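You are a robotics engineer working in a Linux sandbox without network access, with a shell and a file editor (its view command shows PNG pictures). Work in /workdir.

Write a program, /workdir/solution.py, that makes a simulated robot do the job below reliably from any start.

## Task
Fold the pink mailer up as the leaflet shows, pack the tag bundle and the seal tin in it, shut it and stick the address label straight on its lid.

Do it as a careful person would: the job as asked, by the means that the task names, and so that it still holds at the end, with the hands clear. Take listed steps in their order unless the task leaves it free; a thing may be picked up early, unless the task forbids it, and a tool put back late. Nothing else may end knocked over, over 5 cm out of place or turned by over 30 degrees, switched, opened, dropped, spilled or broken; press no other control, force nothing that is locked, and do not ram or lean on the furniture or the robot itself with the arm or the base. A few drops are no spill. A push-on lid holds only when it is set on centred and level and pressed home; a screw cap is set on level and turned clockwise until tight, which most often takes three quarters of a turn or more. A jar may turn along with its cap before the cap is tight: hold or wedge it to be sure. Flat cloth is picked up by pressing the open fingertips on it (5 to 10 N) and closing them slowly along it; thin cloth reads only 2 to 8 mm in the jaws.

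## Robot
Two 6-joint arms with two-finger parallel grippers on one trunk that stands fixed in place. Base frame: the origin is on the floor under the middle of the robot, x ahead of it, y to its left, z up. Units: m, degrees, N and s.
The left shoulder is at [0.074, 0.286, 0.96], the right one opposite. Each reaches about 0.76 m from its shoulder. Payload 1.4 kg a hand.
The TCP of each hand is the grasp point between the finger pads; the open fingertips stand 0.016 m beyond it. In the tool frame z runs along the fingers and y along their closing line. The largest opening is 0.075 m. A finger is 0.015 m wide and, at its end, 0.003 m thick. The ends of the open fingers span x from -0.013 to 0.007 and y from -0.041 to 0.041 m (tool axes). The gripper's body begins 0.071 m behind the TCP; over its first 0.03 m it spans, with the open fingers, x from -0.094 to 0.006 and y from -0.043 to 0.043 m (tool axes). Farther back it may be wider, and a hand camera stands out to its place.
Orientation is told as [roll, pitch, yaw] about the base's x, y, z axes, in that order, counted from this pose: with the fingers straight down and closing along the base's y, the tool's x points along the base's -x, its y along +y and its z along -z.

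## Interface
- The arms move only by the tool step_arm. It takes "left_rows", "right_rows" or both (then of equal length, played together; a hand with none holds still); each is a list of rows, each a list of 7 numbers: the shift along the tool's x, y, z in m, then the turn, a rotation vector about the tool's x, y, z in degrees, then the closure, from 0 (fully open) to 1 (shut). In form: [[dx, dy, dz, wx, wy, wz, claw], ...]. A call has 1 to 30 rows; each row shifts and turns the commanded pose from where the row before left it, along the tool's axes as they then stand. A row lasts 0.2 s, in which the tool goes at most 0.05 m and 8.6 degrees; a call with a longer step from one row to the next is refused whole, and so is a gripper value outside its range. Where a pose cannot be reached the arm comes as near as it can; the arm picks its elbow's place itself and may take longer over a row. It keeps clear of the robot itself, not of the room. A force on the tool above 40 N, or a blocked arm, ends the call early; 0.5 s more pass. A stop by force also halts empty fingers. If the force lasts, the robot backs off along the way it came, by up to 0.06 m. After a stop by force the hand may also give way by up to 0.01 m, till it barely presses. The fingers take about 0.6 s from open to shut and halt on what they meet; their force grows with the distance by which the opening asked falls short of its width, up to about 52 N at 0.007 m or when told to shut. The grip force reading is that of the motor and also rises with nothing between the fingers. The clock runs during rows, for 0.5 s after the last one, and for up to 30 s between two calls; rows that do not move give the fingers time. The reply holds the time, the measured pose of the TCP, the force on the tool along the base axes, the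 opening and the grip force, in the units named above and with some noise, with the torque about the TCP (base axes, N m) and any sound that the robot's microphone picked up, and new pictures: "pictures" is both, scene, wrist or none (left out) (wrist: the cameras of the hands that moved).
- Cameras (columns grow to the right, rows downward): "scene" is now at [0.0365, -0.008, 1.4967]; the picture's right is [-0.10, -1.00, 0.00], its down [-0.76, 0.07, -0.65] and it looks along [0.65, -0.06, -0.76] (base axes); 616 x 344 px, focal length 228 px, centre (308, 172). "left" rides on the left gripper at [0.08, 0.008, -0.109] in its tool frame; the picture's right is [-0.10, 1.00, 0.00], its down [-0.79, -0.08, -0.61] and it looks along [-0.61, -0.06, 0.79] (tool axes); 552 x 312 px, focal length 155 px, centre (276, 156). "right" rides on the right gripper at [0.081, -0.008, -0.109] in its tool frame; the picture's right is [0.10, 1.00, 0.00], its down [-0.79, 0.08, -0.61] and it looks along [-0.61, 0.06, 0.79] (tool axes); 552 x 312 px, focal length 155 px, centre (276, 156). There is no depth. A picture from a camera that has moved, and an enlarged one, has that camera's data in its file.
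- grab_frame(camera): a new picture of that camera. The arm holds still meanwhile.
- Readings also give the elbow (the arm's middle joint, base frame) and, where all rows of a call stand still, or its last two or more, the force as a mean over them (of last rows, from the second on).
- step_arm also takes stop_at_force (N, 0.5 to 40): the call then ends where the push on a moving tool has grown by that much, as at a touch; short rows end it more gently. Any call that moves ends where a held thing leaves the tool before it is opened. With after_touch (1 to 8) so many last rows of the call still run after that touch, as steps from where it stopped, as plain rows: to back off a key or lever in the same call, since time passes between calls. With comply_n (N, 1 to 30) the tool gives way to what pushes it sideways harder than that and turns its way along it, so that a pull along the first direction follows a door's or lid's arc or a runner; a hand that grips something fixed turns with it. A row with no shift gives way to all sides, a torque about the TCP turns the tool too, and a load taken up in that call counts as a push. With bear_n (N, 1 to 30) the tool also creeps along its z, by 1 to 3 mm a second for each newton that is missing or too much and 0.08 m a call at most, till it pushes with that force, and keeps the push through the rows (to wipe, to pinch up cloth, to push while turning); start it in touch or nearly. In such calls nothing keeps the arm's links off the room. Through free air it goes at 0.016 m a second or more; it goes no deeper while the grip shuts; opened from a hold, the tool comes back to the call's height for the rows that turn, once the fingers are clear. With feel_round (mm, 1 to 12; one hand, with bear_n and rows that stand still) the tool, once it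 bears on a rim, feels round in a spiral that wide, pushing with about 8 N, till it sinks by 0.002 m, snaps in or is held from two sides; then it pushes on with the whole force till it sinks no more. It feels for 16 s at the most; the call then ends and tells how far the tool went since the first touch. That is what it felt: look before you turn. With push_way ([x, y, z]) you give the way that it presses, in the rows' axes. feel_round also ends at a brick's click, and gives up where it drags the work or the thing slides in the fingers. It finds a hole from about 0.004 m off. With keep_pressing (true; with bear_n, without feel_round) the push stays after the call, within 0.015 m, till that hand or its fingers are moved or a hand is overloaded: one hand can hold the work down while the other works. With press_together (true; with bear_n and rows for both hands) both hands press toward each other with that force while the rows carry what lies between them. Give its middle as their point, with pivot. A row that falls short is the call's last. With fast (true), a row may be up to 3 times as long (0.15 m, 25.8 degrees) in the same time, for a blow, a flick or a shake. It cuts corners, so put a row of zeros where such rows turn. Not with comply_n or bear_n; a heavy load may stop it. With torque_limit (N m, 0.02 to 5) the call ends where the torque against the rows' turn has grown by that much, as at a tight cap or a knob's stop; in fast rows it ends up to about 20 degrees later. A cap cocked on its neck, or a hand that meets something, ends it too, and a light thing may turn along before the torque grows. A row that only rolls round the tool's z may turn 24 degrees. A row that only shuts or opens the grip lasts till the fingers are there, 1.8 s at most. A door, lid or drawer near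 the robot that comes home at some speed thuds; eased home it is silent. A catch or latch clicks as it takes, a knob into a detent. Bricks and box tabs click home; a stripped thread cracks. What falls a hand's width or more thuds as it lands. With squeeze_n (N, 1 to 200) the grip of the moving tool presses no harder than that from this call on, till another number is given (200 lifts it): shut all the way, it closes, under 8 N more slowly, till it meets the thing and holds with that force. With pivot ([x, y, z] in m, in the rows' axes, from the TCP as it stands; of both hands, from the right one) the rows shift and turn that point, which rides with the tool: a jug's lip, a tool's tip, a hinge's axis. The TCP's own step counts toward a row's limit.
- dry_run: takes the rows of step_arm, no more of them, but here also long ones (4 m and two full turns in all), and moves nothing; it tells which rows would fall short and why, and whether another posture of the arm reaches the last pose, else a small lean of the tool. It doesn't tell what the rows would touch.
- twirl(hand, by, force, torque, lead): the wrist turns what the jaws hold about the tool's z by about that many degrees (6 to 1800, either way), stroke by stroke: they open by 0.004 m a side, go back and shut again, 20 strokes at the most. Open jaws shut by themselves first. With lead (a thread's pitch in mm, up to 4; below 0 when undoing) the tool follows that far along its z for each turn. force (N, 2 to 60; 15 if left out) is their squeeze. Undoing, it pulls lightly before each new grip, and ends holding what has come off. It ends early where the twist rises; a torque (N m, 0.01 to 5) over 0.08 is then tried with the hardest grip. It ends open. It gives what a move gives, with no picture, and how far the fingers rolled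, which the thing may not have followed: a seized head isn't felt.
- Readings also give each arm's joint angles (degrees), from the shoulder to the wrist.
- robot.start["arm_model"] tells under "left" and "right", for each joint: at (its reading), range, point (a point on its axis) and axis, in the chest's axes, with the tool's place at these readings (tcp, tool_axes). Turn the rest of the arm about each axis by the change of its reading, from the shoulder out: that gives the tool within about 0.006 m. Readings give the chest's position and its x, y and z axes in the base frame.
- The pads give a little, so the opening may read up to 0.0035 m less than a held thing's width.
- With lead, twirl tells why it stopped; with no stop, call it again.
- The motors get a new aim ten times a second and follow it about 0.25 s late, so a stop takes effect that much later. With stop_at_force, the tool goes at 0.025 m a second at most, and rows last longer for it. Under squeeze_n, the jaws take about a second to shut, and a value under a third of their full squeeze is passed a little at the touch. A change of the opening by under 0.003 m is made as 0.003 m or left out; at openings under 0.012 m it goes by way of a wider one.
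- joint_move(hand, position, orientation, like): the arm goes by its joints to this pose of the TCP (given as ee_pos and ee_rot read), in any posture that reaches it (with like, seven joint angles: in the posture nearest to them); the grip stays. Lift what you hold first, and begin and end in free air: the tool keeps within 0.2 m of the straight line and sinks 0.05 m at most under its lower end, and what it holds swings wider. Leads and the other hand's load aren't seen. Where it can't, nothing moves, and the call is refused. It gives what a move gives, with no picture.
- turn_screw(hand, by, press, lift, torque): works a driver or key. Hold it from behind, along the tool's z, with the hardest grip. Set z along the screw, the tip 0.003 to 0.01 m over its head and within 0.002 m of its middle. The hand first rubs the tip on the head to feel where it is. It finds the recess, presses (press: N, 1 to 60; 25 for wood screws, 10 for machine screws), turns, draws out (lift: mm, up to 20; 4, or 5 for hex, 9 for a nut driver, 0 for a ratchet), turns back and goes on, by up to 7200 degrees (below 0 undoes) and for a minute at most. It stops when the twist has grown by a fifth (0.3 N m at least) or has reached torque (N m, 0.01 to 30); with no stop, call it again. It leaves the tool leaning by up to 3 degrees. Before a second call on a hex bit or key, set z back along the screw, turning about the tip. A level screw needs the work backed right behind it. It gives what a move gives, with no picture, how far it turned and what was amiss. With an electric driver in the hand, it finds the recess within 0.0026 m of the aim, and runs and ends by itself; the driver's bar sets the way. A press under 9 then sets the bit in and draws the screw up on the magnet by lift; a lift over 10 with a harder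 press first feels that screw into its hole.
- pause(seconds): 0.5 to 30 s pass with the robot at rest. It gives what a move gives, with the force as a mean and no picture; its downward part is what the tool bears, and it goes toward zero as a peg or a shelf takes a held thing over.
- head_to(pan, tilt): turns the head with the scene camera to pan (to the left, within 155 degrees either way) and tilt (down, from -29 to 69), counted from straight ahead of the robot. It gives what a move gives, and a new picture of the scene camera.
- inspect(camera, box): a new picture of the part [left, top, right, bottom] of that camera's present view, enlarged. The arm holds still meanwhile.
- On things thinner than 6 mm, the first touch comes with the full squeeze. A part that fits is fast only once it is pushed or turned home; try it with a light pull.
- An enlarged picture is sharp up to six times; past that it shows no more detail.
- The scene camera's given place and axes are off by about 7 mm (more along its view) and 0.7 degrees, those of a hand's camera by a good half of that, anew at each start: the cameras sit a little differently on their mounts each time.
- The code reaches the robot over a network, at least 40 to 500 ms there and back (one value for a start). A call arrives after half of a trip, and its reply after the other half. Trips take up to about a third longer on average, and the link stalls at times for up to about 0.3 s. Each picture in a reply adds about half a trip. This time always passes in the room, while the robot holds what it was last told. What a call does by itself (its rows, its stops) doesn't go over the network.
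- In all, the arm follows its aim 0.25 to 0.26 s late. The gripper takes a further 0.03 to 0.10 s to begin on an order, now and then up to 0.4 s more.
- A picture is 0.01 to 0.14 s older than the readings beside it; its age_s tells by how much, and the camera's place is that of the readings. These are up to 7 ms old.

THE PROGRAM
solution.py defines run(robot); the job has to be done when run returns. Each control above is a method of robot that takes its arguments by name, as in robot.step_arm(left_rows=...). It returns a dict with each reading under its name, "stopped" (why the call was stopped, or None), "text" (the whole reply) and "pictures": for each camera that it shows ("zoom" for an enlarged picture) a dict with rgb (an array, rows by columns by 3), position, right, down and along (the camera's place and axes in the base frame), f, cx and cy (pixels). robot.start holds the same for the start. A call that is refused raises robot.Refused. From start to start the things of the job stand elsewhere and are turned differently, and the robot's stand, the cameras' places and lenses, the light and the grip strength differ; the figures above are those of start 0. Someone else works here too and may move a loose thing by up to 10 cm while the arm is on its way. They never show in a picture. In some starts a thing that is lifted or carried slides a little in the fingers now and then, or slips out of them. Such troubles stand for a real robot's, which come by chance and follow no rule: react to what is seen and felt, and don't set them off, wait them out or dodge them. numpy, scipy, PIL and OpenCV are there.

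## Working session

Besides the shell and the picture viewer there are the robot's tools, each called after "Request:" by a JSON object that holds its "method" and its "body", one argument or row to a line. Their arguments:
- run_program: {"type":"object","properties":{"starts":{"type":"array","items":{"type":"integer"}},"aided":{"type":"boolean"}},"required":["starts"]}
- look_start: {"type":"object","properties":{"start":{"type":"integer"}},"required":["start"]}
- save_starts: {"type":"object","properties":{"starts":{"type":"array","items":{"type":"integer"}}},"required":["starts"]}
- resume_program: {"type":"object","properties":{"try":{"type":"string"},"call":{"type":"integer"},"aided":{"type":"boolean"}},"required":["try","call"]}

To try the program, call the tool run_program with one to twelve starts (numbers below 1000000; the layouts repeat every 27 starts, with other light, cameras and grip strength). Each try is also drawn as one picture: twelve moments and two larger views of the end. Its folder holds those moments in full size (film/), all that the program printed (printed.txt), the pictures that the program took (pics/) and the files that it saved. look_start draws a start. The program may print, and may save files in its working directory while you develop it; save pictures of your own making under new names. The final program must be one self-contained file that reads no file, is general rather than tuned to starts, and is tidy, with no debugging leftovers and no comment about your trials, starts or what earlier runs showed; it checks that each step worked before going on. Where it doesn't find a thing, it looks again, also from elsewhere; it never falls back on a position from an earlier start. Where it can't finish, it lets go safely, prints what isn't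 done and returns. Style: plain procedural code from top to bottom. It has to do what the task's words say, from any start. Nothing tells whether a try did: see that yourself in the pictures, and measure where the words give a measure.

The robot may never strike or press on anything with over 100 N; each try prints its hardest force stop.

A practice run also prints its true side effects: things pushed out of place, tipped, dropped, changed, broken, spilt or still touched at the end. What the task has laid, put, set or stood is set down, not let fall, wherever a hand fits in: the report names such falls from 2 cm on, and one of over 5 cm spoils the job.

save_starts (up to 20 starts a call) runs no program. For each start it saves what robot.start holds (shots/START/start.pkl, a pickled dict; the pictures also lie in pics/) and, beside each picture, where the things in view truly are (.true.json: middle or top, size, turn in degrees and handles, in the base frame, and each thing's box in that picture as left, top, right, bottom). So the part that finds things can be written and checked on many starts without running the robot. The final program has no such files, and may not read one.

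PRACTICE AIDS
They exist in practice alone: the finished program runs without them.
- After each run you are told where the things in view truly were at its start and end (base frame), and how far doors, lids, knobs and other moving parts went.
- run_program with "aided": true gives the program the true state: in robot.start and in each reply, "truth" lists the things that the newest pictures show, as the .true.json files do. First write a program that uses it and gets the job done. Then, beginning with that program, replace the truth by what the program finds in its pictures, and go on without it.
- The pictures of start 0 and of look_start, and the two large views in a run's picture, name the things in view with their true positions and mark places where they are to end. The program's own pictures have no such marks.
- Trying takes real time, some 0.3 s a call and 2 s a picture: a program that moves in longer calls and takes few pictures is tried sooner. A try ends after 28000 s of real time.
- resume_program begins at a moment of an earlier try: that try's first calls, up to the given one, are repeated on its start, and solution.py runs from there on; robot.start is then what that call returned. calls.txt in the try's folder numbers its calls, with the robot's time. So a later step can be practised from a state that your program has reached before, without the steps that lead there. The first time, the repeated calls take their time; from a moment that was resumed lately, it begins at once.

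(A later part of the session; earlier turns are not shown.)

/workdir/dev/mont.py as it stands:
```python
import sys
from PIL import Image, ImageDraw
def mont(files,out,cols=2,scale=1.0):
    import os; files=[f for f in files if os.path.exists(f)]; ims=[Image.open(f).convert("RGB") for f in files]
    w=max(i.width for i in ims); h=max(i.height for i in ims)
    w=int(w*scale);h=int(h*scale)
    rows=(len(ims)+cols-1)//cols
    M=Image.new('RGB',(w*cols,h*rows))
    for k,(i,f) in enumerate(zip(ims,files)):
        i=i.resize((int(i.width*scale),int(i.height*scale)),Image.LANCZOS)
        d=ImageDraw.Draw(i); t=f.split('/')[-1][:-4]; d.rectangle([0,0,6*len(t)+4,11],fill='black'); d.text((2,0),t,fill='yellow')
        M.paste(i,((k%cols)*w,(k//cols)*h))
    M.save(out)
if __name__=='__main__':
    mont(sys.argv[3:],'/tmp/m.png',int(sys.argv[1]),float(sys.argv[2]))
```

View /workdir/runs/109_start163/film.png

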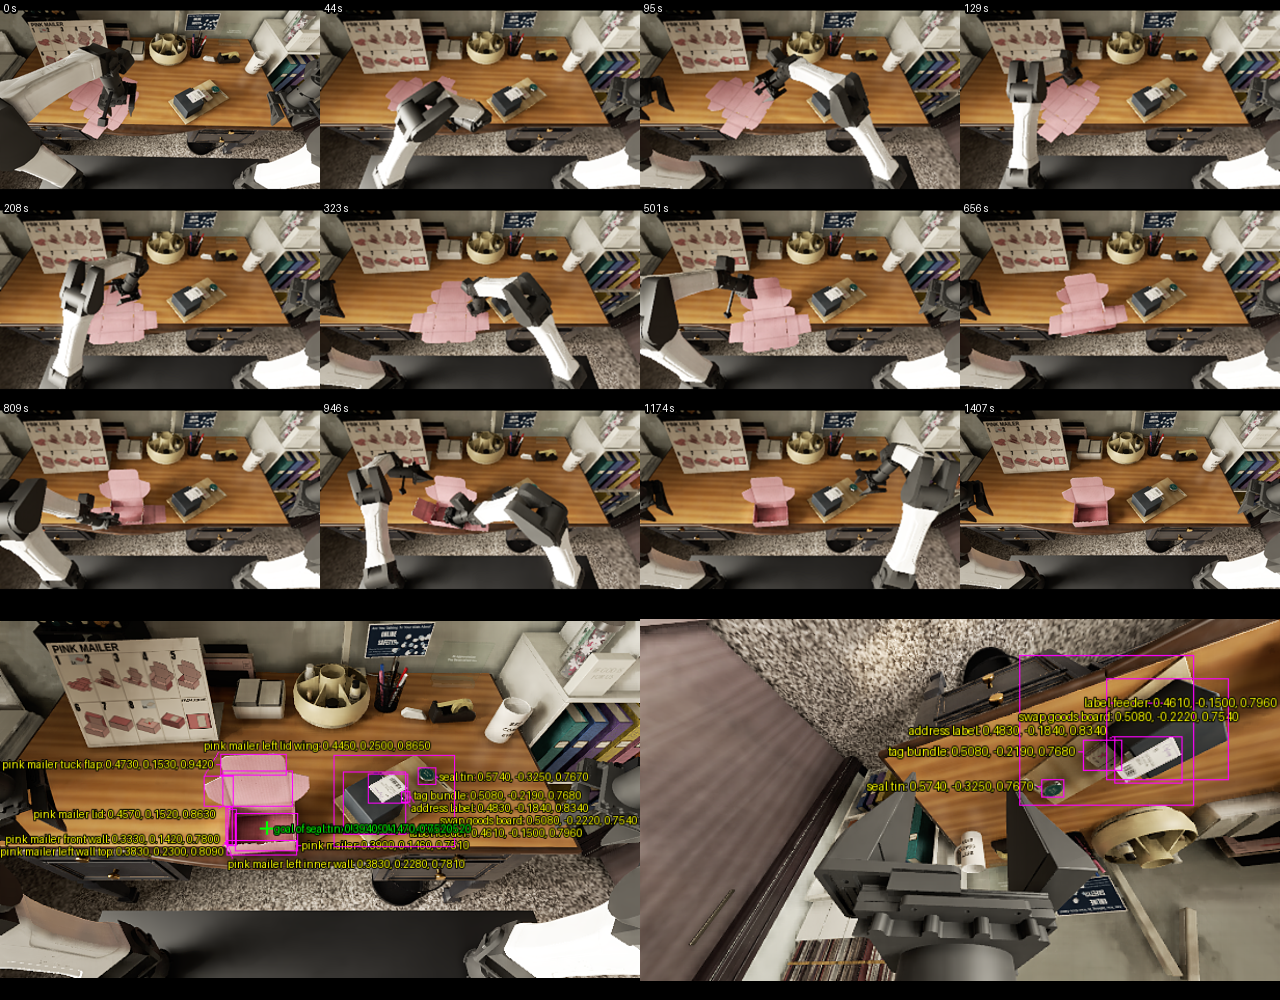

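```bash
cd /workdir; cat src/d_see.py
```

```text
#= Fitting the mailer to a picture
def camera(picture):
    axes=Rotation.from_matrix(np.array([picture['right'],picture['down'],picture['along']]).T).as_matrix()
    return dict(p=np.array(picture['position'],float),R=axes,f=picture['f'],centre=np.array([picture['cx'],picture['cy']])-0.5,rgb=picture['rgb'])
def shifted(cam,change,about):
    """The camera moved by change[:3] and turned by change[3:] about a point."""
    R=rotation(change[3:6])
    return dict(cam,R=R@cam['R'],p=about+R@(cam['p']-about)+change[:3])
def project(cam,points):
    local=(points-cam['p'])@cam['R']
    return cam['centre']+cam['f']*local[...,:2]/np.maximum(local[...,2:],1e-3)
def blur(image,sigma): return cv2.GaussianBlur(image,(0,0),sigma)
def tints(rgb):
    """Red and blue against green, less the cast that shows on the wood, and the brightness."""
    r,g,b=cv2.split(blur(rgb.astype('f4'),0.7)); red,blue,light=(r-g)/(r+g+20),(b-g)/(b+g+20),(r+g+b)/3
    wood=(red-blue>0.28)&(red+blue<0)&(light>55); cast=float(np.median((red+blue)[wood]))/2+0.043 if wood.mean()>0.02 else 0
    return red-cast,blue-cast,light
def lines(image,floor):
    """Edges as doubled-angle vectors, so that both flanks of a thin line add up."""
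    dy,dx=np.gradient(image)
    return np.dstack([dx*dx-dy*dy,2*dx*dy])/(dx*dx+dy*dy+floor**2)[...,None]
def prepared(cam):
    """The camera with its picture sorted into pink card, wood, edges and what the robot hides."""
    red,blue,light=tints(cam['rgb']); wood=ramp(red-blue,0.14,0.24)*ramp(-red-blue,-0.02,0.02)*ramp(light,35,55)
    # Card in the shade is deeper pink than the glow that it casts on dark things.
    shade=ramp(-light/(np.median(light[wood>0.5]) if wood.mean()>0.03 else 115),-0.85,-0.6)
    magenta=np.clip(red+blue-0.085*shade,-0.12,0.16); pink=ramp(magenta,0.02,0.08)*ramp(red,0.01,0.05)*ramp(light,15,30)
    near=cv2.dilate(blur(pink,1),np.ones((7,7)))[...,None]; edges=(lines(np.log(light+15),0.045)+lines(pink,0.15))*near
    robot=cv2.morphologyEx((cam.get('robot',0)*(pink+wood<0.4)).astype('u1'),cv2.MORPH_OPEN,np.ones((3,3)))
    return dict(cam,pink=pink,wood=wood,magenta=magenta,edges=blur(edges,0.8),wide_edges=blur(edges,2)*1.5,worth=(pink-0.25-0.75*wood)*(1-robot),hidden=cv2.dilate(robot,np.ones((7,7))))
def silhouette(placed,cam,shrink=1):
    mask=np.zeros(np.array(cam['rgb'].shape[:2])//shrink,'u1')
    for name,(R,p) in placed.items():
        corners=PANELS[name]['outline']@R.T+p
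        if ((corners-cam['p'])@cam['R'][:,2]).min()>0.01: cv2.fillPoly(mask,[np.round(((project(cam,corners)+0.5)/shrink-0.5)*16).astype('i4')],1,shift=4)
    return mask
def border_points(box,cam):
    """The panels' rotations and shifts, and their borders on the faces toward the camera."""
    R,p=map(np.array,zip(*frames(box).values())); facing=R[:,:,2]*np.sign(np.sum(R[:,:,2]*(cam['p']-p),1))[:,None]
    return R,p,np.einsum('nij,nj->ni',R[OWNER],BORDER)+(p+facing*CARD/2)[OWNER]
def visible_borders(box,cam):
    """The border points that show as edges: indices, pixels, outward normals, length in pixels."""
    R,p,points=border_points(box,cam); eye=np.einsum('kji,kj->ki',R,cam['p']-p)[:,None]; rays=(points-cam['p'])@R
    share=-eye[...,2]/(rays[...,2]+1e-9); hidden=((share>0)&(share<0.9985)&(panel_at(eye+share[...,None]*rays)==np.arange(len(R))[:,None])).any(0)
    uv=project(cam,points); outward=np.einsum('nij,nj->ni',R[OWNER],OUTWARD)
    along=project(cam,points+0.001*np.cross(R[OWNER,:,2],outward))-uv; length=np.linalg.norm(along,axis=1)+1e-9
    normal=along[:,::-1]*[1,-1]/length[:,None]; normal*=np.sign(np.sum(normal*(project(cam,points+0.001*outward)-uv),1))[:,None]
    smooth=(BEYOND>=0)&(np.sum(R[OWNER,:,2]*R[BEYOND,:,2],1)>0.9); height,width=cam['pink'].shape
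    inside=(uv>4).all(1)&(uv<[width-5,height-5]).all(1)&((points-cam['p'])@cam['R'][:,2]>0.03)
    i=np.flatnonzero(inside&~hidden&~smooth); i=i[cam['hidden'][tuple(uv[i,::-1].astype(int).T)]==0]
    return i,uv[i],normal[i],length[i]*np.where(BEYOND[i]<0,6,3)
def edge_strength(edges,uv,normal):
    pixel=np.round(uv).astype(int); found=edges[np.clip(pixel[...,1],0,len(edges)-1),np.clip(pixel[...,0],0,edges.shape[1]-1)]
    return found[...,0]*(normal[...,0]**2-normal[...,1]**2)+found[...,1]*2*normal[...,0]*normal[...,1]
def likeness(box,cam):
    """How well a state of the mailer explains the picture's pink area and edges."""
    _,uv,normal,length=visible_borders(box,cam); cell=tuple((uv[:,::-1]/2).astype(int).T)
    # Borders that fall on one another share the edge that they lie on.
    crowd=np.zeros(np.array(cam['pink'].shape)//2,'f4'); np.add.at(crowd,cell,length); length=length/np.maximum(1,blur(crowd,1.6)[cell]*2)
    return length@(np.minimum(edge_strength(cam['wide_edges'],uv,normal),0.7)-0.22)+0.12*cv2.sumElems(silhouette(frames(box),cam)*cam['worth'])[0]
def matches(box,cam,reach,inner):
    """For each visible border point, the nearest edge of the picture across it."""
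    i,uv,normal,_=visible_borders(box,cam); mask=silhouette(frames(box),cam).astype('f4'); steps=np.arange(-reach-4,reach+4.1,0.5)
    outline=(sample(mask,uv+2.5*normal)<0.1)&(sample(mask,uv+5*normal)<0.1)&(sample(mask,uv-2.5*normal)>0.9)
    path=uv[:,None]+steps[:,None]*normal[:,None]; magenta,pink,wood=(sample(cam[k],path) for k in ('magenta','pink','wood'))
    drop=(magenta[:,6:-10]-magenta[:,10:-6])/0.15*pink[:,2:-14]*(1-pink[:,14:-2])*(0.5*inner+wood[:,14:-2])
    strength=np.where(outline[:,None],drop,0.6*inner*edge_strength(cam['edges'],path[:,8:-8],normal[:,None]))
    steps=steps[8:-8]; peak=np.argmax(strength*(1-0.4*(steps/reach)**2),1); weight=np.maximum(strength,0)**2*(np.abs(steps-steps[peak,None])<1.6)
    offset=weight@steps/(weight.sum(1)+1e-9); good=strength.max(1)>0.25
    return dict(i=i[good],uv=(uv+offset[:,None]*normal)[good],normal=normal[good],weight=np.where(outline,1,0.4)[good],tried=int((outline|inner).sum()))
def fit(make,x,spread,reaches,inner=False):
    """Refine the numbers x, from which make() builds a mailer and a camera, on the edges."""
    x=np.array(x,float); spread=np.array(spread,float); first=x.copy(); identity=np.eye(len(x))
    def errors(x,found):
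        box,cam=make(x)
        return np.sum((project(cam,border_points(box,cam)[2][found['i']])-found['uv'])*found['normal'],1)
    for reach in reaches:
        found=matches(*make(x),reach,inner); error=errors(x,found); change=np.zeros(len(x))
        slopes=np.array([(errors(x+0.01*step,found)-error)/0.01 for step in np.diag(spread)]).T
        for scale in np.maximum(reach/np.array([2,4,8]),[1.2,1,0.8]):
            weight=found['weight']/(1+((error+slopes@change)/scale)**2)**2/max(scale,1.5)**2; certainty=slopes.T@(slopes*weight[:,None])+identity
            change=-np.linalg.solve(certainty,slopes.T@(weight*error)+(x-first)/spread)
        x=x+change*spread
    agreeing=int(np.sum(np.abs(error+slopes@change)<1.5))
    return x,dict(agreeing=agreeing,share=agreeing/max(found['tried'],1),doubt=np.sqrt(np.diag(np.linalg.inv(certainty)))*spread)
def slid(box,x,y,yaw): return dict(box,p=box['p']+[x,y,0],R=turn(Z,yaw)@box['R'])
def best_places(box,cam,reach,yaws):
    """For each turn of the mailer, the shift within reach at which its silhouette fits best."""
    worth=cv2.resize(cam['worth'],None,fx=0.25,fy=0.25,interpolation=cv2.INTER_AREA); middle=box['p']+0.03*Z
    per_metre=(project(cam,middle+0.01*np.array([X,Y]))-project(cam,middle))/0.01/4; pad=int(reach*np.abs(per_metre).max())+1
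    padded=np.pad(worth,pad); shifts=np.dstack(np.meshgrid(*[np.arange(-pad,pad+1)]*2))@np.linalg.inv(per_metre); far=np.linalg.norm(shifts,axis=2)>reach; found=[]
    for yaw in yaws:
        mask=silhouette(frames(slid(box,0,0,yaw)),cam,4).astype('f4'); score=cv2.matchTemplate(padded,mask,cv2.TM_CCORR)-1e6*far
        found.append((score.max(),slid(box,*shifts.reshape(-1,2)[score.argmax()],yaw)))
    return [state for _,state in sorted(found,key=lambda f:-f[0])]
def scanned(box,name,angles,merit,onward=None):
    """The best angle for one crease; the onward crease may bend back to make up for it."""
    states=[dict(box,**{name:angle}) for angle in [box[name],*angles]]
    if onward: states+=[dict(box,**{name:box[name]+step,onward:box[onward]-share*step}) for step in (-30,-24,-18,-12,-6,6,12,18) for share in (0.7,1,1.3)]
    return max(states,key=merit)
def refined(box,cam,spreads,reaches):
    def make(x): return dict(tipped(slid(box,*x[:3]),x[3]),**dict(zip(CREASES,x[4:]))),cam
    x,quality=fit(make,[0,0,0,0]+[box[n] for n in CREASES],spreads,reaches,True)
    return make(x)[0],quality
def estimate(guesses,cam,moved,tilt=0.01):
    """The state of the mailer in a picture. The creases that were moved may have any angle."""
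    guess=guesses[0]; free=sorted((n for n in CREASES if n not in S['locked'] and (n in moved or guess[n] or not n.endswith(('rim','lining')))),key=lambda n:n not in moved)
    spreads=[0.02,0.02,5,tilt]+[0.01 if n not in free else 6 if n in moved else 3 for n in CREASES]; onward={'back':'lid','lid':'tuck'}
    def merit(box): return likeness(box,cam)-sum((0.1 if n in moved else 0.3 if guess[n] else 0.6)*abs(box[n]-guess[n])+max(0,min(0,guess[n])-box[n]-3) for n in free)
    def improved(box,names,step):
        for name in names:
            angles=np.arange(min(0,guess[name])-12,126,step) if name in moved else box[name]+step*np.array([-4,-3,-2,-1,1,2,3,4])
            box=scanned(box,name,angles,merit,onward.get(name) if box[name]>10 else None)
        box=max([box]+best_places(box,cam,0.02,(-6,-3,0,3,6))[:2],key=merit)
        return refined(box,cam,spreads,(8,5,3))
    rough=[improved(box,[n for n in free if n in moved or abs(guess[n])>12],6) for box in guesses+best_places(guess,cam,0.04,range(-18,19,3))[:1]]
    box,quality=max(rough,key=lambda option:merit(option[0]))
    for step in (6,3): box,quality=improved(box,free,step)
    return dict(box,**{n:0 for n in free if abs(box[n])<7 and (n!='lid' or box['back']<66)}),quality
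```

```bash
cd /workdir; cat src/g_room.py
```

```text
#= Finding the things on the desk
BOARD_TOP=DESK+0.009
FEEDER_TOP=BOARD_TOP+0.075
def rectangle(left,right,near,far): return np.array([(left,near),(right,near),(right,far),(left,far)])/1000
def disc(radius): return np.array([turn(Z,a)[:2,0] for a in range(0,360,15)])*radius/1000
def grid(centre,half,cell,z):
    steps=np.arange(-round(half/cell),round(half/cell)+1)*cell
    return np.dstack(np.broadcast_arrays(centre[0]+steps[:,None],centre[1]+steps,z))
def overhead(cam,image,points):
    """What an image of this camera shows at a grid of points."""
    uv=project(cam,points).astype('f4'); fine=np.linalg.norm(uv[len(uv)//2,1+len(uv)//2]-uv[len(uv)//2,len(uv)//2])
    return cv2.remap(blur(image.astype('f4'),max(0.3,fine/2.5)),uv,None,cv2.INTER_LINEAR)
def stencil(outline,hole,yaw,cell,size):
    """A kernel that averages over an outline, without its hole."""
    mask=np.zeros((2*size+1,2*size+1),'u1')
    for corners,value in ((outline,255),(hole,0)):
        if corners is not None: cv2.fillPoly(mask,[np.round(((corners@turn(Z,yaw)[:2,:2].T/cell*(1-0.5*cell/np.abs(corners).max())+size)[:,::-1])*16).astype('i4')],value,cv2.LINE_AA,4)
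    return (mask/mask.sum()).astype('f4')
def colours(cam):
    """Maps of the parts of a picture that have each colour, whatever the light."""
    red,blue,light=tints(cam['rgb']); wood=cam['wood']>0.5
    warmth,usual=(np.percentile((red-blue)[wood],70),np.median(light[wood])) if wood.mean()>0.03 else (0.38,115)
    cool,light,teal=warmth-red+blue,light/usual,ramp(-red,0.02,0.14)*ramp(-blue,-0.16,-0.08)
    white=ramp(cool,0.2,0.34)*ramp(light,0.8,1.25)*(1-cam['pink']); cream=ramp(cool,0.19,0.3)*ramp(light,0.6,1)*(1-cam['pink'])*(1-teal)
    pale=ramp(-red-blue,-0.14,-0.09)*ramp(red,-0.06,0)*ramp(cool,0.04,0.12)*ramp(light,0.4,0.7)
    return dict(white=white,cream=cream,pale=pale,dark=ramp(-light,-0.85,-0.6),teal=teal,star=cam['pink']*ramp(blur(cream,4),0.1,0.25))
# Each thing's symmetry, and its looks from above as (colour, weight, outline, hole).
LOOKS={'label':(360,[('white',1,rectangle(-30,30,-42.5,42.5),None),('white',-0.6,rectangle(-38,38,-50,50),rectangle(-30,30,-42.5,42.5)),('dark',0.7,rectangle(-58,58,-16,98),rectangle(-32,32,-44,44))]),
'tag bundle':(180,[('cream',1,rectangle(-38,38,-21,21),None),('cream',-1,rectangle(-46,46,-29,29),rectangle(-38,38,-21,21)),('star',2.2,rectangle(-18,18,-10,10),None),('star',-2.2,rectangle(-34,34,-19,19),rectangle(-20,20,-12,12))]),
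'seal tin':(1,[('teal',2.2,disc(21),None),('teal',-2.2,disc(32),disc(23))])}
LOOKS['stuck label']=(180,[(colour,1.3*np.sign(weight),*area) for colour,weight,*area in LOOKS['label'][1][:2]])
LOOKS['packed tag bundle']=(180,[('pale',1.3*weight,*area) for _,weight,*area in LOOKS['tag bundle'][1][:2]])
def search(name,cam,centre,half,cell,yaws):
    layers=LOOKS[name][1]; size=int(max(np.linalg.norm(layer[2],axis=1).max() for layer in layers)/cell)+2; points=grid(centre,half+size*cell,cell,centre[2])
    maps=colours(cam); views={colour:overhead(cam,maps[colour],points) for colour,*_ in layers}; points=points[size:-size,size:-size]; options=[]
    for yaw in yaws:
        score=sum(weight*cv2.matchTemplate(views[colour],stencil(outline,hole,yaw,cell,size),cv2.TM_CCORR) for colour,weight,outline,hole in layers)
        score=blur(score,0.002/cell); options.append((-score.max(),dict(p=points.reshape(-1,3)[score.argmax()],R=turn(Z,yaw),score=score.max())))
    return cheapest(options)[1]
def locate(name,cam,centre,half):
    """The place near centre that looks most like this thing, with a score near 1 if it is there."""
    symmetry=LOOKS[name][0]; rough=search(name,cam,centre,half,0.003,range(0,symmetry,10))
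    return search(name,cam,rough['p'],0.008,0.001,heading(rough['R'])+np.arange(-9,10,1.5)*(symmetry>1) if symmetry>1 else [0])
def placed(thing,points): return thing['p']+points@thing['R'].T
def block(xs,ys,zs): return np.array([(x,y,z) for x in xs for y in ys for z in zs],float)/1000
def place_feeder(label):
    """Note the feeder, which stands under the label's inner end, and the label's sticky free end."""
    sides=np.linspace(-60,60,9); points=block(sides,sides+41,(0,-20,-40,-60)); shell=(np.abs(points[:,:2]-[0,0.041]).max(1)>0.059)|(points[:,2]==0)
    end=np.r_[block(range(-36,37,12),[-26],[0]),block(range(-30,31,10),[-42],[0])]
    S.update(label=label,feeder=thick(placed(label,points[shell]),0.002),sticky=placed(label,end)); S['room']=np.r_[S['fixed'],S['feeder'],thick(S['sticky'],0.003)]
def front_edge(cam):
    """The desk's front edge, as its inward normal and that normal's product with its points."""
    light=tints(cam['rgb'])[2]; top=cam['wood']*ramp(light/np.median(light[cam['wood']>0.5]),0.55,0.75)
    points=grid((0.45,0),0.45,0.002,DESK)[50:250,50::3]; wood,pink=overhead(cam,top,points),overhead(cam,cam['pink'],points); found=[]
    for j in range(wood.shape[1]):
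        i=np.argmax(np.convolve(wood[:,j],np.ones(15)/15,'valid')>0.8)
        if i>10 and pink[i-10:i+5,j].mean()<0.2 and wood[i-10:i-4,j].max()<0.3: found.append(points[i+8,j]-X*0.002*(wood[i-6:i+9,j].sum()-0.5))
    if len(found)<12: raise RuntimeError('found no edge of the desk')
    found=np.array(found); pairs=np.random.default_rng(0).integers(len(found),size=(200,2))
    normals=[unit(np.cross(found[max(pair)]-found[min(pair)],Z)) for pair in pairs if pair[0]!=pair[1]]; starts=[found[a] for a,b in pairs if a!=b]
    on_line=max((np.abs((found-start)@normal)<0.003 for normal,start in zip(normals,starts)),key=np.sum)
    slope,at=np.polyfit(found[on_line,1],found[on_line,0],1); normal=unit([1,-slope,0])
    # A dark moulding carries the top on beyond the veneer.
    return normal,normal[0]*at-0.057
def inside_edge(points): return points@S['edge'][0]-S['edge'][1]
def on_board(points,margin=0.):
    local=(points-S['label']['p'])@S['label']['R']
    return (np.abs(local[...,0])<0.087-margin)&(np.abs(local[...,1]+0.045)<0.162-margin)
def map_desk(cam):
    """Note how much room each place on the desk has, and where things stand in the hands' way."""
    points=grid((0.4,0),0.7,0.005,DESK); label=S['label']
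    bare=(overhead(cam,cam['wood'],points)>0.4)|(overhead(cam,cv2.dilate(silhouette(frames(S['box']),cam),np.ones((7,7))),points)>0.1)|(inside_edge(points)<0.2)
    clutter=cv2.morphologyEx((~bare).astype('u1'),cv2.MORPH_OPEN,np.ones((4,4)))>0
    # The board's things hide the desk behind them, but nothing stands there.
    shade=np.zeros(cam['pink'].shape,'u1'); corners=placed(label,np.r_[block((-90,90),(-210,120),(-84,-55)),block((-65,65),(-45,105),[0])])
    cv2.fillConvexPoly(shade,cv2.convexHull(project(cam,corners).astype('i4')),1); clutter&=overhead(cam,cv2.dilate(shade,np.ones((5,5))),points)<0.1
    S['space']=distance_transform_edt(~(clutter|on_board(points)))*0.005
    rim=points[(np.abs(distance_transform_edt(clutter)-3)<0.5)&(np.abs(points[...,1])<0.62)&(points[...,0]<0.82)]; rim=rim[np.unique(np.round(rim/0.035),axis=0,return_index=True)[1]]
    S['fixed']=np.concatenate([thick(rim+Z*z+X*0.2*z,0.02) for z in (0.02,0.07,0.12,0.17,0.22)])
    place_feeder(label)
def space(places):
    """The distance to the nearest thing on the desk, from places given as x + iy."""
    return sample(S['space'],np.stack([places.imag+0.7,places.real+0.3],-1)/0.005)
def snapshot(centre=None,half=0.):
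    """A picture of the head camera: all of it, or enlarged to what lies within half of centre."""
    if centre is None: picture=S['robot'].grab_frame(camera='scene')['pictures']['scene']
    else: picture=enlarged(centre,half)
    cam=shifted(camera(picture),*S['head flaw'])
    return prepared(dict(cam,robot=robot_in(cam)))
def robot_in(cam):
    """A generous mask of where the arms and their mounting plate show in a picture."""
    mask=np.zeros(cam['rgb'].shape[:2],'u1'); cv2.fillConvexPoly(mask,project(cam,block((60,160),(-450,450),[865])[[0,1,3,2]]).astype('i4'),1)
    for hand in HANDS:
        balls=shape(hand,*where(hand),S[hand]['claw']); sizes=cam['f']*(balls[:,3]*1.4+0.016)/np.maximum((balls[:,:3]-cam['p'])@cam['R'][:,2],0.1)
        for (u,v),size in zip(np.clip(project(cam,balls[:,:3]),-9999,9999),sizes): cv2.circle(mask,(int(u),int(v)),int(size),1,-1)
    return mask
def enlarged(centre,half):
    cam=S['head']; height,width=cam['rgb'].shape[:2]; tall=np.clip(cam['f']*half/((centre-cam['p'])@cam['R'][:,2]),height/12,height/2); size=np.array([tall*width/height,tall])
    middle=np.clip(project(cam,centre),size,[width,height]-size)
    return S['robot'].inspect(camera='scene',box=[int(v) for v in (*(middle-size),*(middle+size))])['pictures']['zoom']
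def middle_of(box,cam):
    """Where to point the head camera, and how widely, to see all of the mailer."""
    points=card(box)[:,:3]; uv=project(cam,points); low,high=uv.min(0),uv.max(0); depth=(box['p']-cam['p'])@cam['R'][:,2]
    return cam['p']+depth*cam['R']@[*((low+high)/2-cam['centre'])/cam['f'],1],max((high-low)*[0.56,1])/2*depth/cam['f']+0.045
def find_mailer(box,cam,swing=180):
    """Where on the desk a mailer in this state lies, turned by swing at most, from a wide picture."""
    points=grid((0.42,0.05),0.5,0.005,DESK); pink=cv2.morphologyEx((overhead(cam,cam['pink'],points)>0.5).astype('u1'),cv2.MORPH_OPEN,np.ones((5,5)))
    count,patches,sizes,_=cv2.connectedComponentsWithStats(pink)
    if count<2: raise RuntimeError('cannot see the mailer')
    centre=points[patches==1+sizes[1:,cv2.CC_STAT_AREA].argmax()].mean(0); box=dict(box,p=box['p']*Z+centre*[1,1,0])
    options=[refined(state,cam,[0.03,0.03,8,0.01]+[0.01]*len(CREASES),(6,4,3))[0] for state in best_places(box,cam,0.16,range(-swing,swing,5))[:6]]
    return max(options,key=lambda state:likeness(state,cam))
```

```bash
cd /workdir; ls runs/109_start163/pics | grep "right.png" | tr '\n' ' '; echo;  ls runs/109_start169/pics | grep "png" | tr '\n' ' ' | cut -c1-3000; cd runs/109_start163/pics; python3 ../../../dev/mont.py 3 1 $(ls *right.png | tail -3) $(ls *zoom.png | tail -3)
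```

```text
000_right.png 049_right.png 052_right.png 056_right.png 059_right.png 063_right.png 067_right.png 071_right.png 075_right.png 078_right.png 082_right.png 174_right.png 178_right.png 181_right.png 184_right.png 187_right.png 191_right.png 194_right.png 197_right.png 200_right.png 204_right.png 548_right.png 552_right.png 558_right.png 562_right.png 566_right.png 569_right.png 580_right.png 584_right.png 588_right.png 598_right.png 602_right.png 606_right.png 617_right.png 621_right.png 625_right.png 636_right.png 640_right.png 644_right.png 655_right.png 659_right.png 663_right.png 673_right.png 677_right.png 681_right.png 692_right.png 696_right.png 700_right.png 
000_left.png 000_right.png 000_scene.png 004_scene.png 005_scene.png 006_scene.png 007_zoom.png 008_zoom.png 012_left.png 016_left.png 019_left.png 023_left.png 027_left.png 031_left.png 035_left.png 038_left.png 042_left.png 045_left.png 051_right.png 054_right.png 058_right.png 062_right.png 065_right.png 069_right.png 072_right.png 076_right.png 079_right.png 083_right.png 086_zoom.png 087_zoom.png 089_scene.png 090_zoom.png 091_zoom.png 106_zoom.png 107_zoom.png 110_left.png 114_left.png 117_left.png 121_left.png 124_left.png 128_left.png 131_left.png 135_left.png 138_left.png 142_left.png 148_right.png 151_right.png 155_right.png 158_right.png 161_right.png 165_right.png 168_right.png 171_right.png 175_right.png 178_right.png 180_zoom.png 181_zoom.png 183_scene.png 184_zoom.png 185_zoom.png 198_zoom.png 204_zoom.png 206_zoom.png 217_zoom.png 234_zoom.png 254_zoom.png 263_zoom.png 274_zoom.png 291_zoom.png 310_zoom.png 331_zoom.png 353_zoom.png 372_zoom.png 392_zoom.png 409_zoom.png 447_zoom.png 463_zoom.png 490_zoom.png 491_zoom.png 492_zoom.png 495_right.png 500_right.png 518_zoom.png 519_zoom.png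 520_zoom.png 524_right.png 528_right.png 532_right.png 534_zoom.png 535_zoom.png 536_zoom.png 537_zoom.png 538_zoom.png 539_zoom.png 542_right.png 546_right.png 551_right.png 553_zoom.png 554_zoom.png 555_zoom.png 556_zoom.png 557_zoom.png 558_zoom.png 561_right.png 565_right.png 569_right.png 571_zoom.png 572_zoom.png 573_zoom.png 574_zoom.png 575_zoom.png 576_zoom.png 577_zoom.png 580_right.png 585_right.png 589_right.png 591_zoom.png 592_zoom.png 593_zoom.png 594_zoom.png 595_zoom.png 596_zoom.png 599_right.png 603_right.png 607_right.png 609_zoom.png 610_zoom.png 611_zoom.png 612_zoom.png 613_zoom.png 614_zoom.png 618_right.png 622_right.png 626_right.png 628_zoom.png 629_zoom.png 630_zoom.png 631_zoom.png 632_zoom.png 633_zoom.png 636_right.png 640_right.png 644_right.png 647_zoom.png 648_zoom.png 649_zoom.png 650_zoom.png 651_zoom.png 
```

```bash
cd /workdir/runs; a=109_start163/pics; b=109_start169/pics; python3 ../dev/mont.py 3 1 $a/548_right.png $a/552_right.png $a/558_right.png $a/562_right.png $a/566_right.png $a/569_right.png $b/495_right.png $b/500_right.png $b/524_right.png $b/528_right.png $b/532_right.png $b/520_zoom.png
```

```text
(no output)
```

View /tmp/m.png

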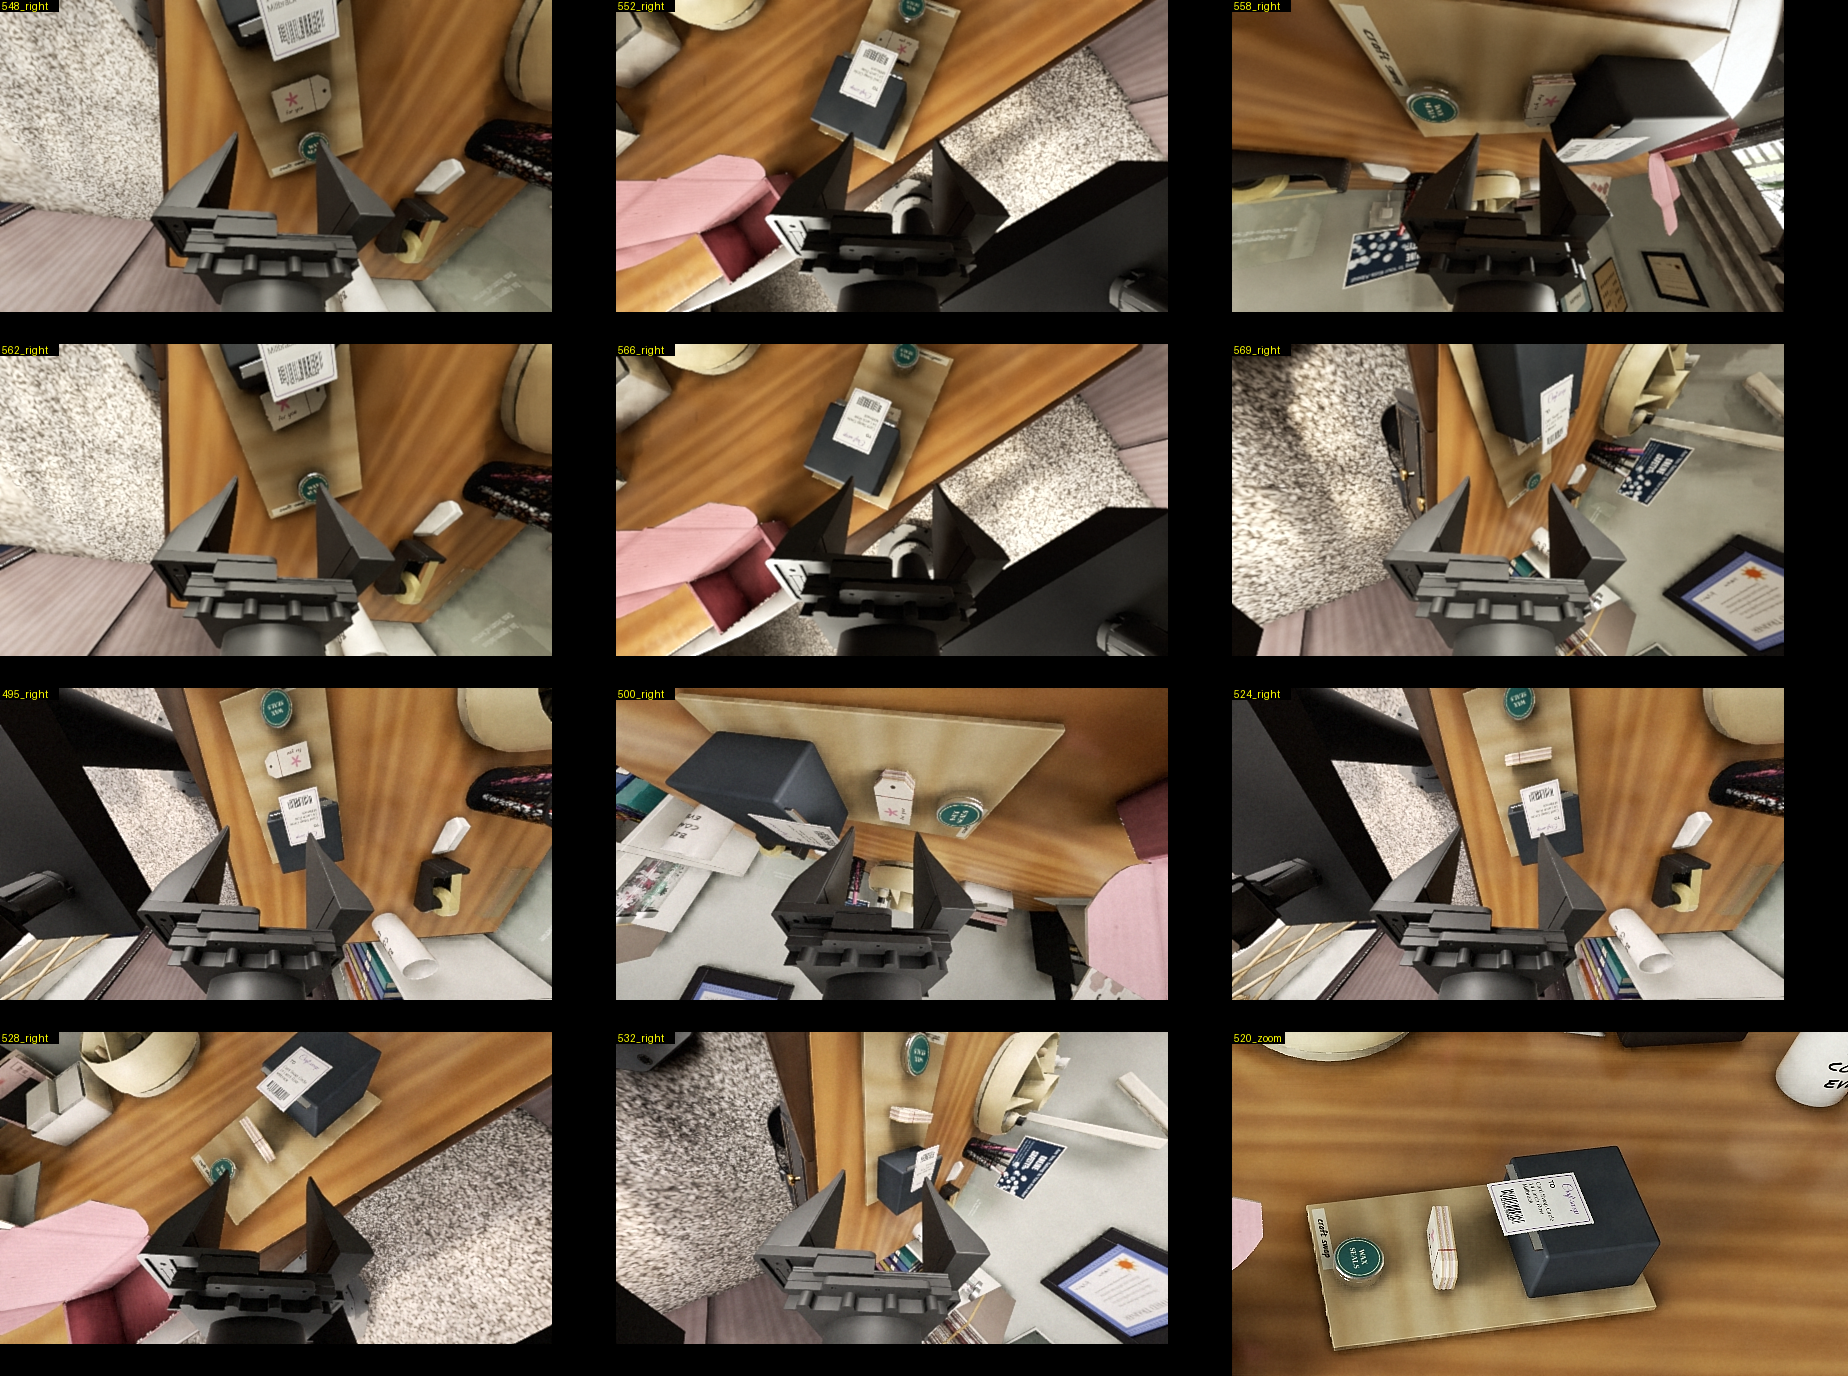

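```bash
cd /workdir/runs/109_start169; grep -n "grab_frame\|inspect" calls.txt | sed -n '55,80p' | cut -d: -f2 | tr '\n' ';'; echo; awk '$1>=418 && $1<=470' calls.txt | tr '\n' ';'; ls film; cat ../../src/b_arm.py
```

```text
154 247.7 s inspect;155 248.1 s inspect;167 269.6 s inspect;172 281.9 s inspect;174 283.7 s inspect;184 305.5 s inspect;199 344.2 s inspect;216 402.8 s inspect;224 422.8 s inspect;234 450.5 s inspect;250 502.3 s inspect;267 556.4 s inspect;286 610.4 s inspect;307 667.0 s inspect;324 715.1 s inspect;343 770.9 s inspect;359 809.5 s inspect;395 904.8 s inspect;410 938.1 s inspect;436 991.2 s inspect;437 991.9 s inspect;438 992.4 s inspect;441 998.4 s grab_frame;446 1007.6 s grab_frame;464 1037.2 s inspect;465 1037.8 s inspect;
418 955.1 s step_arm;419 958.6 s step_arm;420 960.8 s step_arm;421 963.4 s step_arm;422 966.2 s step_arm;423 967.8 s step_arm;424 970.0 s step_arm;425 971.4 s step_arm;426 973.3 s step_arm;427 974.5 s step_arm;428 975.8 s step_arm;429 977.4 s step_arm;430 978.6 s step_arm;431 984.1 s step_arm;432 985.0 s step_arm;433 986.4 s step_arm;434 987.9 s step_arm;435 991.1 s step_arm;436 991.2 s inspect;437 991.9 s inspect;438 992.4 s inspect;439 997.2 s step_arm;440 998.3 s pause;441 998.4 s grab_frame;442 1004.7 s step_arm;443 1005.6 s step_arm;444 1006.4 s step_arm;445 1007.5 s pause;446 1007.6 s grab_frame;447 1008.9 s step_arm;448 1009.8 s step_arm;449 1012.1 s step_arm;450 1013.3 s step_arm;451 1014.4 s step_arm;452 1015.2 s step_arm;453 1016.0 s step_arm;454 1018.3 s step_arm;455 1020.7 s step_arm;456 1021.6 s step_arm;457 1023.0 s step_arm;458 1023.9 s step_arm;459 1026.3 s step_arm;460 1027.7 s step_arm;461 1029.4 s step_arm;462 1030.6 s step_arm;463 1037.0 s step_arm;464 1037.2 s inspect;465 1037.8 s inspect;466 1038.3 s inspect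;467 1043.1 s step_arm;468 1044.2 s pause;469 1044.4 s grab_frame;470 1052.0 s step_arm;00_0s.png
01_31s.png
02_73s.png
03_122s.png
04_196s.png
05_293s.png
06_423s.png
07_609s.png
08_756s.png
09_938s.png
10_1101s.png
11_1294s.png
#= The arms
HANDS=('left','right')
OTHER={'left':'right','right':'left'}
SIDE={'left':1,'right':-1}
DOWN=np.diag([-1.,1,-1])
AHEAD=np.array([[0.,0,1],[0,1,0],[-1,0,0]])
TIP=np.array([0,0,0.016])
WRIST_TO_TCP=np.array([0.0441,0,0.1663])
LOW=np.array([-140,-30,-86,-87,-87,-117.])
HIGH=np.array([140,115,83,87,87,117.])
# How far friction keeps each joint behind its aim, and its stiffness in N m a degree.
FRICTION=np.array([0.22,0.6,0.42,0.28,0.42,0.42])
STIFFNESS=np.radians([80,80,80,10,10,10.])
# An arm's flaws: six joint offsets, three sags, the first joint's play, the camera's mount.
USUAL_FLAWS=np.r_[np.zeros(6),0.15,0.4,0,-0.2,np.zeros(6)]
FLAW_SPREAD=np.r_[0.8,1.5,1.5,2,2,2.5,0.15,0.3,0.4,0.06,[0.003]*3,[0.35]*3]
def shoulder(hand): return np.array([0.06,0.3*SIDE[hand],0.96])
def links(hand,q):
    """Elbow, wrist, the wrist's last joint and the tool axes at these joint angles."""
    upper,fore,pitch=np.radians(np.cumsum(q[1:4])); swing=turn(Z,q[0])
    elbow=np.array([0.02+0.264*np.sin(upper),0,0.264*np.cos(upper)])
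    wrist=elbow+[0.245*np.cos(fore)+0.06*np.sin(fore),0,0.06*np.cos(fore)-0.245*np.sin(fore)]
    centre=wrist+[0.074*np.cos(pitch),0,-0.074*np.sin(pitch)]
    R=swing@turn(Y,np.degrees(pitch))@turn(Z,q[4])@turn(X,q[5])@AHEAD
    return *(shoulder(hand)+swing@point for point in (elbow,wrist,centre)),R
def tip_pose(hand,q):
    *_,centre,R=links(hand,q)
    return centre+R@(WRIST_TO_TCP+TIP),R
def solve(hand,tip,R):
    """Joint angles for one or many poses, and how far the elbow is stretched (1 is straight)."""
    d=tip-R@(WRIST_TO_TCP+TIP)-shoulder(hand); swing=np.arctan2(d[...,1],d[...,0]); c,s=np.cos(swing)[...,None],np.sin(swing)[...,None]
    out,across=c*R[...,0,:]+s*R[...,1,:],c*R[...,1,:]-s*R[...,0,:]
    pitch=(np.arctan2(-R[...,2,2],out[...,2])+1.6)%(2*np.pi)-1.6; yaw=np.arcsin(np.clip(across[...,2],-1,1)); roll=np.arctan2(across[...,0],across[...,1])
    far=np.hypot(d[...,0],d[...,1])-0.02-0.074*np.cos(pitch); high=d[...,2]+0.074*np.sin(pitch); fore=np.hypot(0.245,0.06)
    stretch=(far**2+high**2-0.264**2-fore**2)/(2*0.264*fore); bend=np.arccos(np.clip(stretch,-1,1))
    upper=np.arctan2(far,high)-np.arctan2(fore*np.sin(bend),0.264+fore*np.cos(bend)); elbow=bend-np.arctan2(0.245,0.06)
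    return np.degrees(np.stack([swing,upper,elbow,pitch-upper-elbow,yaw,roll],-1)),stretch
def joints(hand,tip,R): return solve(hand,tip,R)[0]
def reachable(hand,tip,R):
    """Degrees left to the nearest limit of the arm; negative where it cannot reach."""
    q,stretch=solve(hand,tip,R)
    return np.minimum(np.minimum(q-LOW,HIGH-q).min(-1),(0.96-stretch)*100)
def jacobian(hand,q):
    """The fingertip's shift for each radian of each joint."""
    return np.array([tip_pose(hand,q+step)[0]-tip_pose(hand,q)[0] for step in 0.01*np.eye(6)]).T/np.radians(0.01)
def true_joints(hand,q,flaws,sense):
    """Where the joints truly are when they read q, after moving in this sense."""
    elbow,wrist,centre,R=links(hand,q); swing=turn(Z,q[0]); body=centre+0.065*R[:,2]
    at_wrist=9.81*(0.8*centre+0.7*body-1.5*wrist)@swing[:,0]; at_elbow=at_wrist+9.81*2*(wrist-elbow)@swing[:,0]
    at_yaw=-6.9*(body-centre)@np.cross(Z,swing@turn(Y,q[1:4].sum())@Z)
    return q+flaws[:6]+[flaws[9]*sense[0],0,*flaws[6:9]*[at_elbow,at_wrist,at_yaw],0]
def reading(hand):
    R=Rotation.from_euler('xyz',S['reply'][hand+'_ee_rot'],degrees=True).as_matrix()@DOWN
    return S['reply'][hand+'_ee_pos']+R@TIP,R
def where(hand):
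    arm=S[hand]
    return tip_pose(hand,true_joints(hand,joints(hand,*reading(hand)),arm['flaws'],arm['sense']))
def wanted(hand,tip,R):
    """The joint readings at which the fingertip truly has this pose."""
    arm=S[hand]; q=target=joints(hand,tip,R)
    for _ in range(2): q=q+target-true_joints(hand,q,arm['flaws'],arm['sense'])
    return q
def take_stock(hand):
    """Plan on from where the hand is."""
    S[hand].update(told=reading(hand),q=joints(hand,*reading(hand)),goal=where(hand),push=np.zeros(3))
def begin(robot):
    S.update(robot=robot,reply=robot.start,heard='',seen=True,locked=set(),packed=set(),goods={},tried=[],refused=[],turns=[],room=NOTHING)
    for hand in HANDS:
        S[hand]=dict(claw=0.,sense=np.zeros(6),bias=np.zeros(6),flaws=USUAL_FLAWS,plate=0.164,grip=None,load=None,leans=0,rounds=0,misses=0); take_stock(hand)
def aim(hand,q,claw):
    """The command that brings the soft joints to q, against friction and the wanted push."""
    arm=S[hand]
    if arm['push'].any():
        J=jacobian(hand,q); give=arm['push']@J/STIFFNESS; q=q+give*min(1,0.085/np.linalg.norm(J@np.radians(give)))
    arm.update(sense=np.clip(arm['sense']+(q-arm['q'])/0.25,-1,1),q=q,claw=claw)
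    return *tip_pose(hand,np.clip(q+arm['bias']+FRICTION*arm['sense'],LOW-0.8,HIGH+0.8)),claw
def row(a,b,claw):
    shift=(b[0]-b[1]@TIP-a[0]+a[1]@TIP)@a[1]
    return [*map(float,shift),*map(float,rotation_vector(a[1].T@b[1])),float(claw)]
def row_count(a,b):
    whole=row(a,b,0)
    return 1+int(max(np.linalg.norm(whole[:3])/0.046,np.linalg.norm(whole[3:6])/8.5))
def play(aims,hold=0,**options):
    """Send the hands' aims in calls of up to 30 rows, and rest on the last for hold rows."""
    total=max(map(len,aims.values()))+hold; done=0; spare=8; slower=1
    while done<total:
        rows={hand:[] for hand in aims}; owners=[]
        for k in range(done,total):
            goals={hand:line[min(k,len(line)-1)] for hand,line in aims.items()}; count=slower*max(row_count(S[hand]['told'],goal) for hand,goal in goals.items()); slower=1
            if owners and len(owners)+count>30: break
            for hand,goal in goals.items():
                poses=[between(S[hand]['told'],goal,share) for share in np.linspace(0,1,count+1)]
                rows[hand]+=[row(a,b,goal[2]) for a,b in zip(poses,poses[1:])]; S[hand]['told']=goal[:2]
            owners+=[k]*count
        try: reply=S['reply']=S['robot'].step_arm(**{hand+'_rows':rows[hand] for hand in rows},**options); done=owners[-1]+1
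        except S['robot'].Refused as refusal: reply=dict(text='',stopped=str(refusal))
        S['heard']+=' '.join(re.findall('heard: .*',reply['text']))
        short=re.search(r'row (\d+): [^;]*; short by ([\d.]+) m and ([\d.]+) deg',reply['text']); slipped=re.search(r'row (\d+).*left the tool',str(reply['stopped']))
        near_miss=short and not reply['stopped'] and float(short[2])<0.012 and float(short[3])<8
        if slipped or (near_miss and spare):
            # Both end the call and reset the hands' aims; card that slides off a finger does no harm.
            log_if(short,'SHORT',short and short[0])
            for hand in HANDS: aims.setdefault(hand,[(*S[hand]['told'],S[hand]['claw'])]); S[hand]['told']=reading(hand)
            done=owners[min(int((slipped or short)[1]),len(owners))-1]+(not slipped); spare-=not slipped; slower=3
        elif reply['stopped'] or 'out of reach' in reply['text']:
            log('STOP',[line for line in reply['text'].split('\n') if 'reach' in line])
            for hand in HANDS: take_stock(hand)
            raise RuntimeError('the arms were stopped: %s'%(reply['stopped'] or 'out of reach'))
def move(ways,step=0.025,swing=6,hold=0,by_joints=False,**options):
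    """Take each hand through a stance or a list of them; None keeps a part as it is."""
    ways={hand:way if isinstance(way,list) else [way] for hand,way in ways.items()}; aims={hand:[] for hand in ways}
    for k in range(max(map(len,ways.values()))):
        legs={}
        for hand,way in ways.items():
            arm=S[hand]; stance=way[min(k,len(way)-1)]; tip,R,claw=(old if new is None else new for old,new in zip((*arm['goal'],arm['claw']),stance))
            legs[hand]=(arm['goal'],(tip,R),claw,stance[3] if len(stance)>3 else np.zeros(3))
            log_if(reachable(hand,tip,R)<0 or headroom(hand,tip,R,claw)<0.002,'!! reach',hand,tip,reachable(hand,tip,R),headroom(hand,tip,R,claw))
        count=int(np.ceil(max(max(np.linalg.norm(b[0]-a[0])/step,np.linalg.norm(rotation_vector(a[1].T@b[1]))/swing,1) for a,b,*_ in legs.values())))
        for hand,(a,b,claw,push) in legs.items():
            arm=S[hand]; first,last,old_push=arm['q'],wanted(hand,*b),arm['push']; parts=max(count,int(np.abs(last-first).max()/swing)*by_joints)
            for share in np.arange(1,parts+1)/parts:
                arm['push']=old_push+share*(push-old_push)
                aims[hand].append(aim(hand,first+share*(last-first) if by_joints else wanted(hand,*between(a,b,share)),claw))
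            arm['goal']=b
    play(aims,hold,**options)
def settle(hand,tries=1):
    """In free air, take out what the joints still fall short."""
    arm=S[hand]
    for _ in range(tries):
        if np.linalg.norm(where(hand)[0]-arm['goal'][0])<0.001: break
        q=wanted(hand,*arm['goal']); error=q-joints(hand,*reading(hand)); clear=np.abs(error)>0.12
        arm['bias']=np.clip(arm['bias']+np.where(clear&(error*arm['sense']<0),0.6,1)*error,-3,3); arm['q']=q-2*error*clear
        play({hand:[aim(hand,q,arm['claw'])]})
def lag(hand): return S[hand]['goal'][0]-where(hand)[0]
def opening(hand): return S['reply'][hand+'_finger_gap']
def closure(width): return float(np.clip(1-width/0.075,0,1))
def wait(seconds): S['reply']=S['robot'].pause(seconds=seconds)
```

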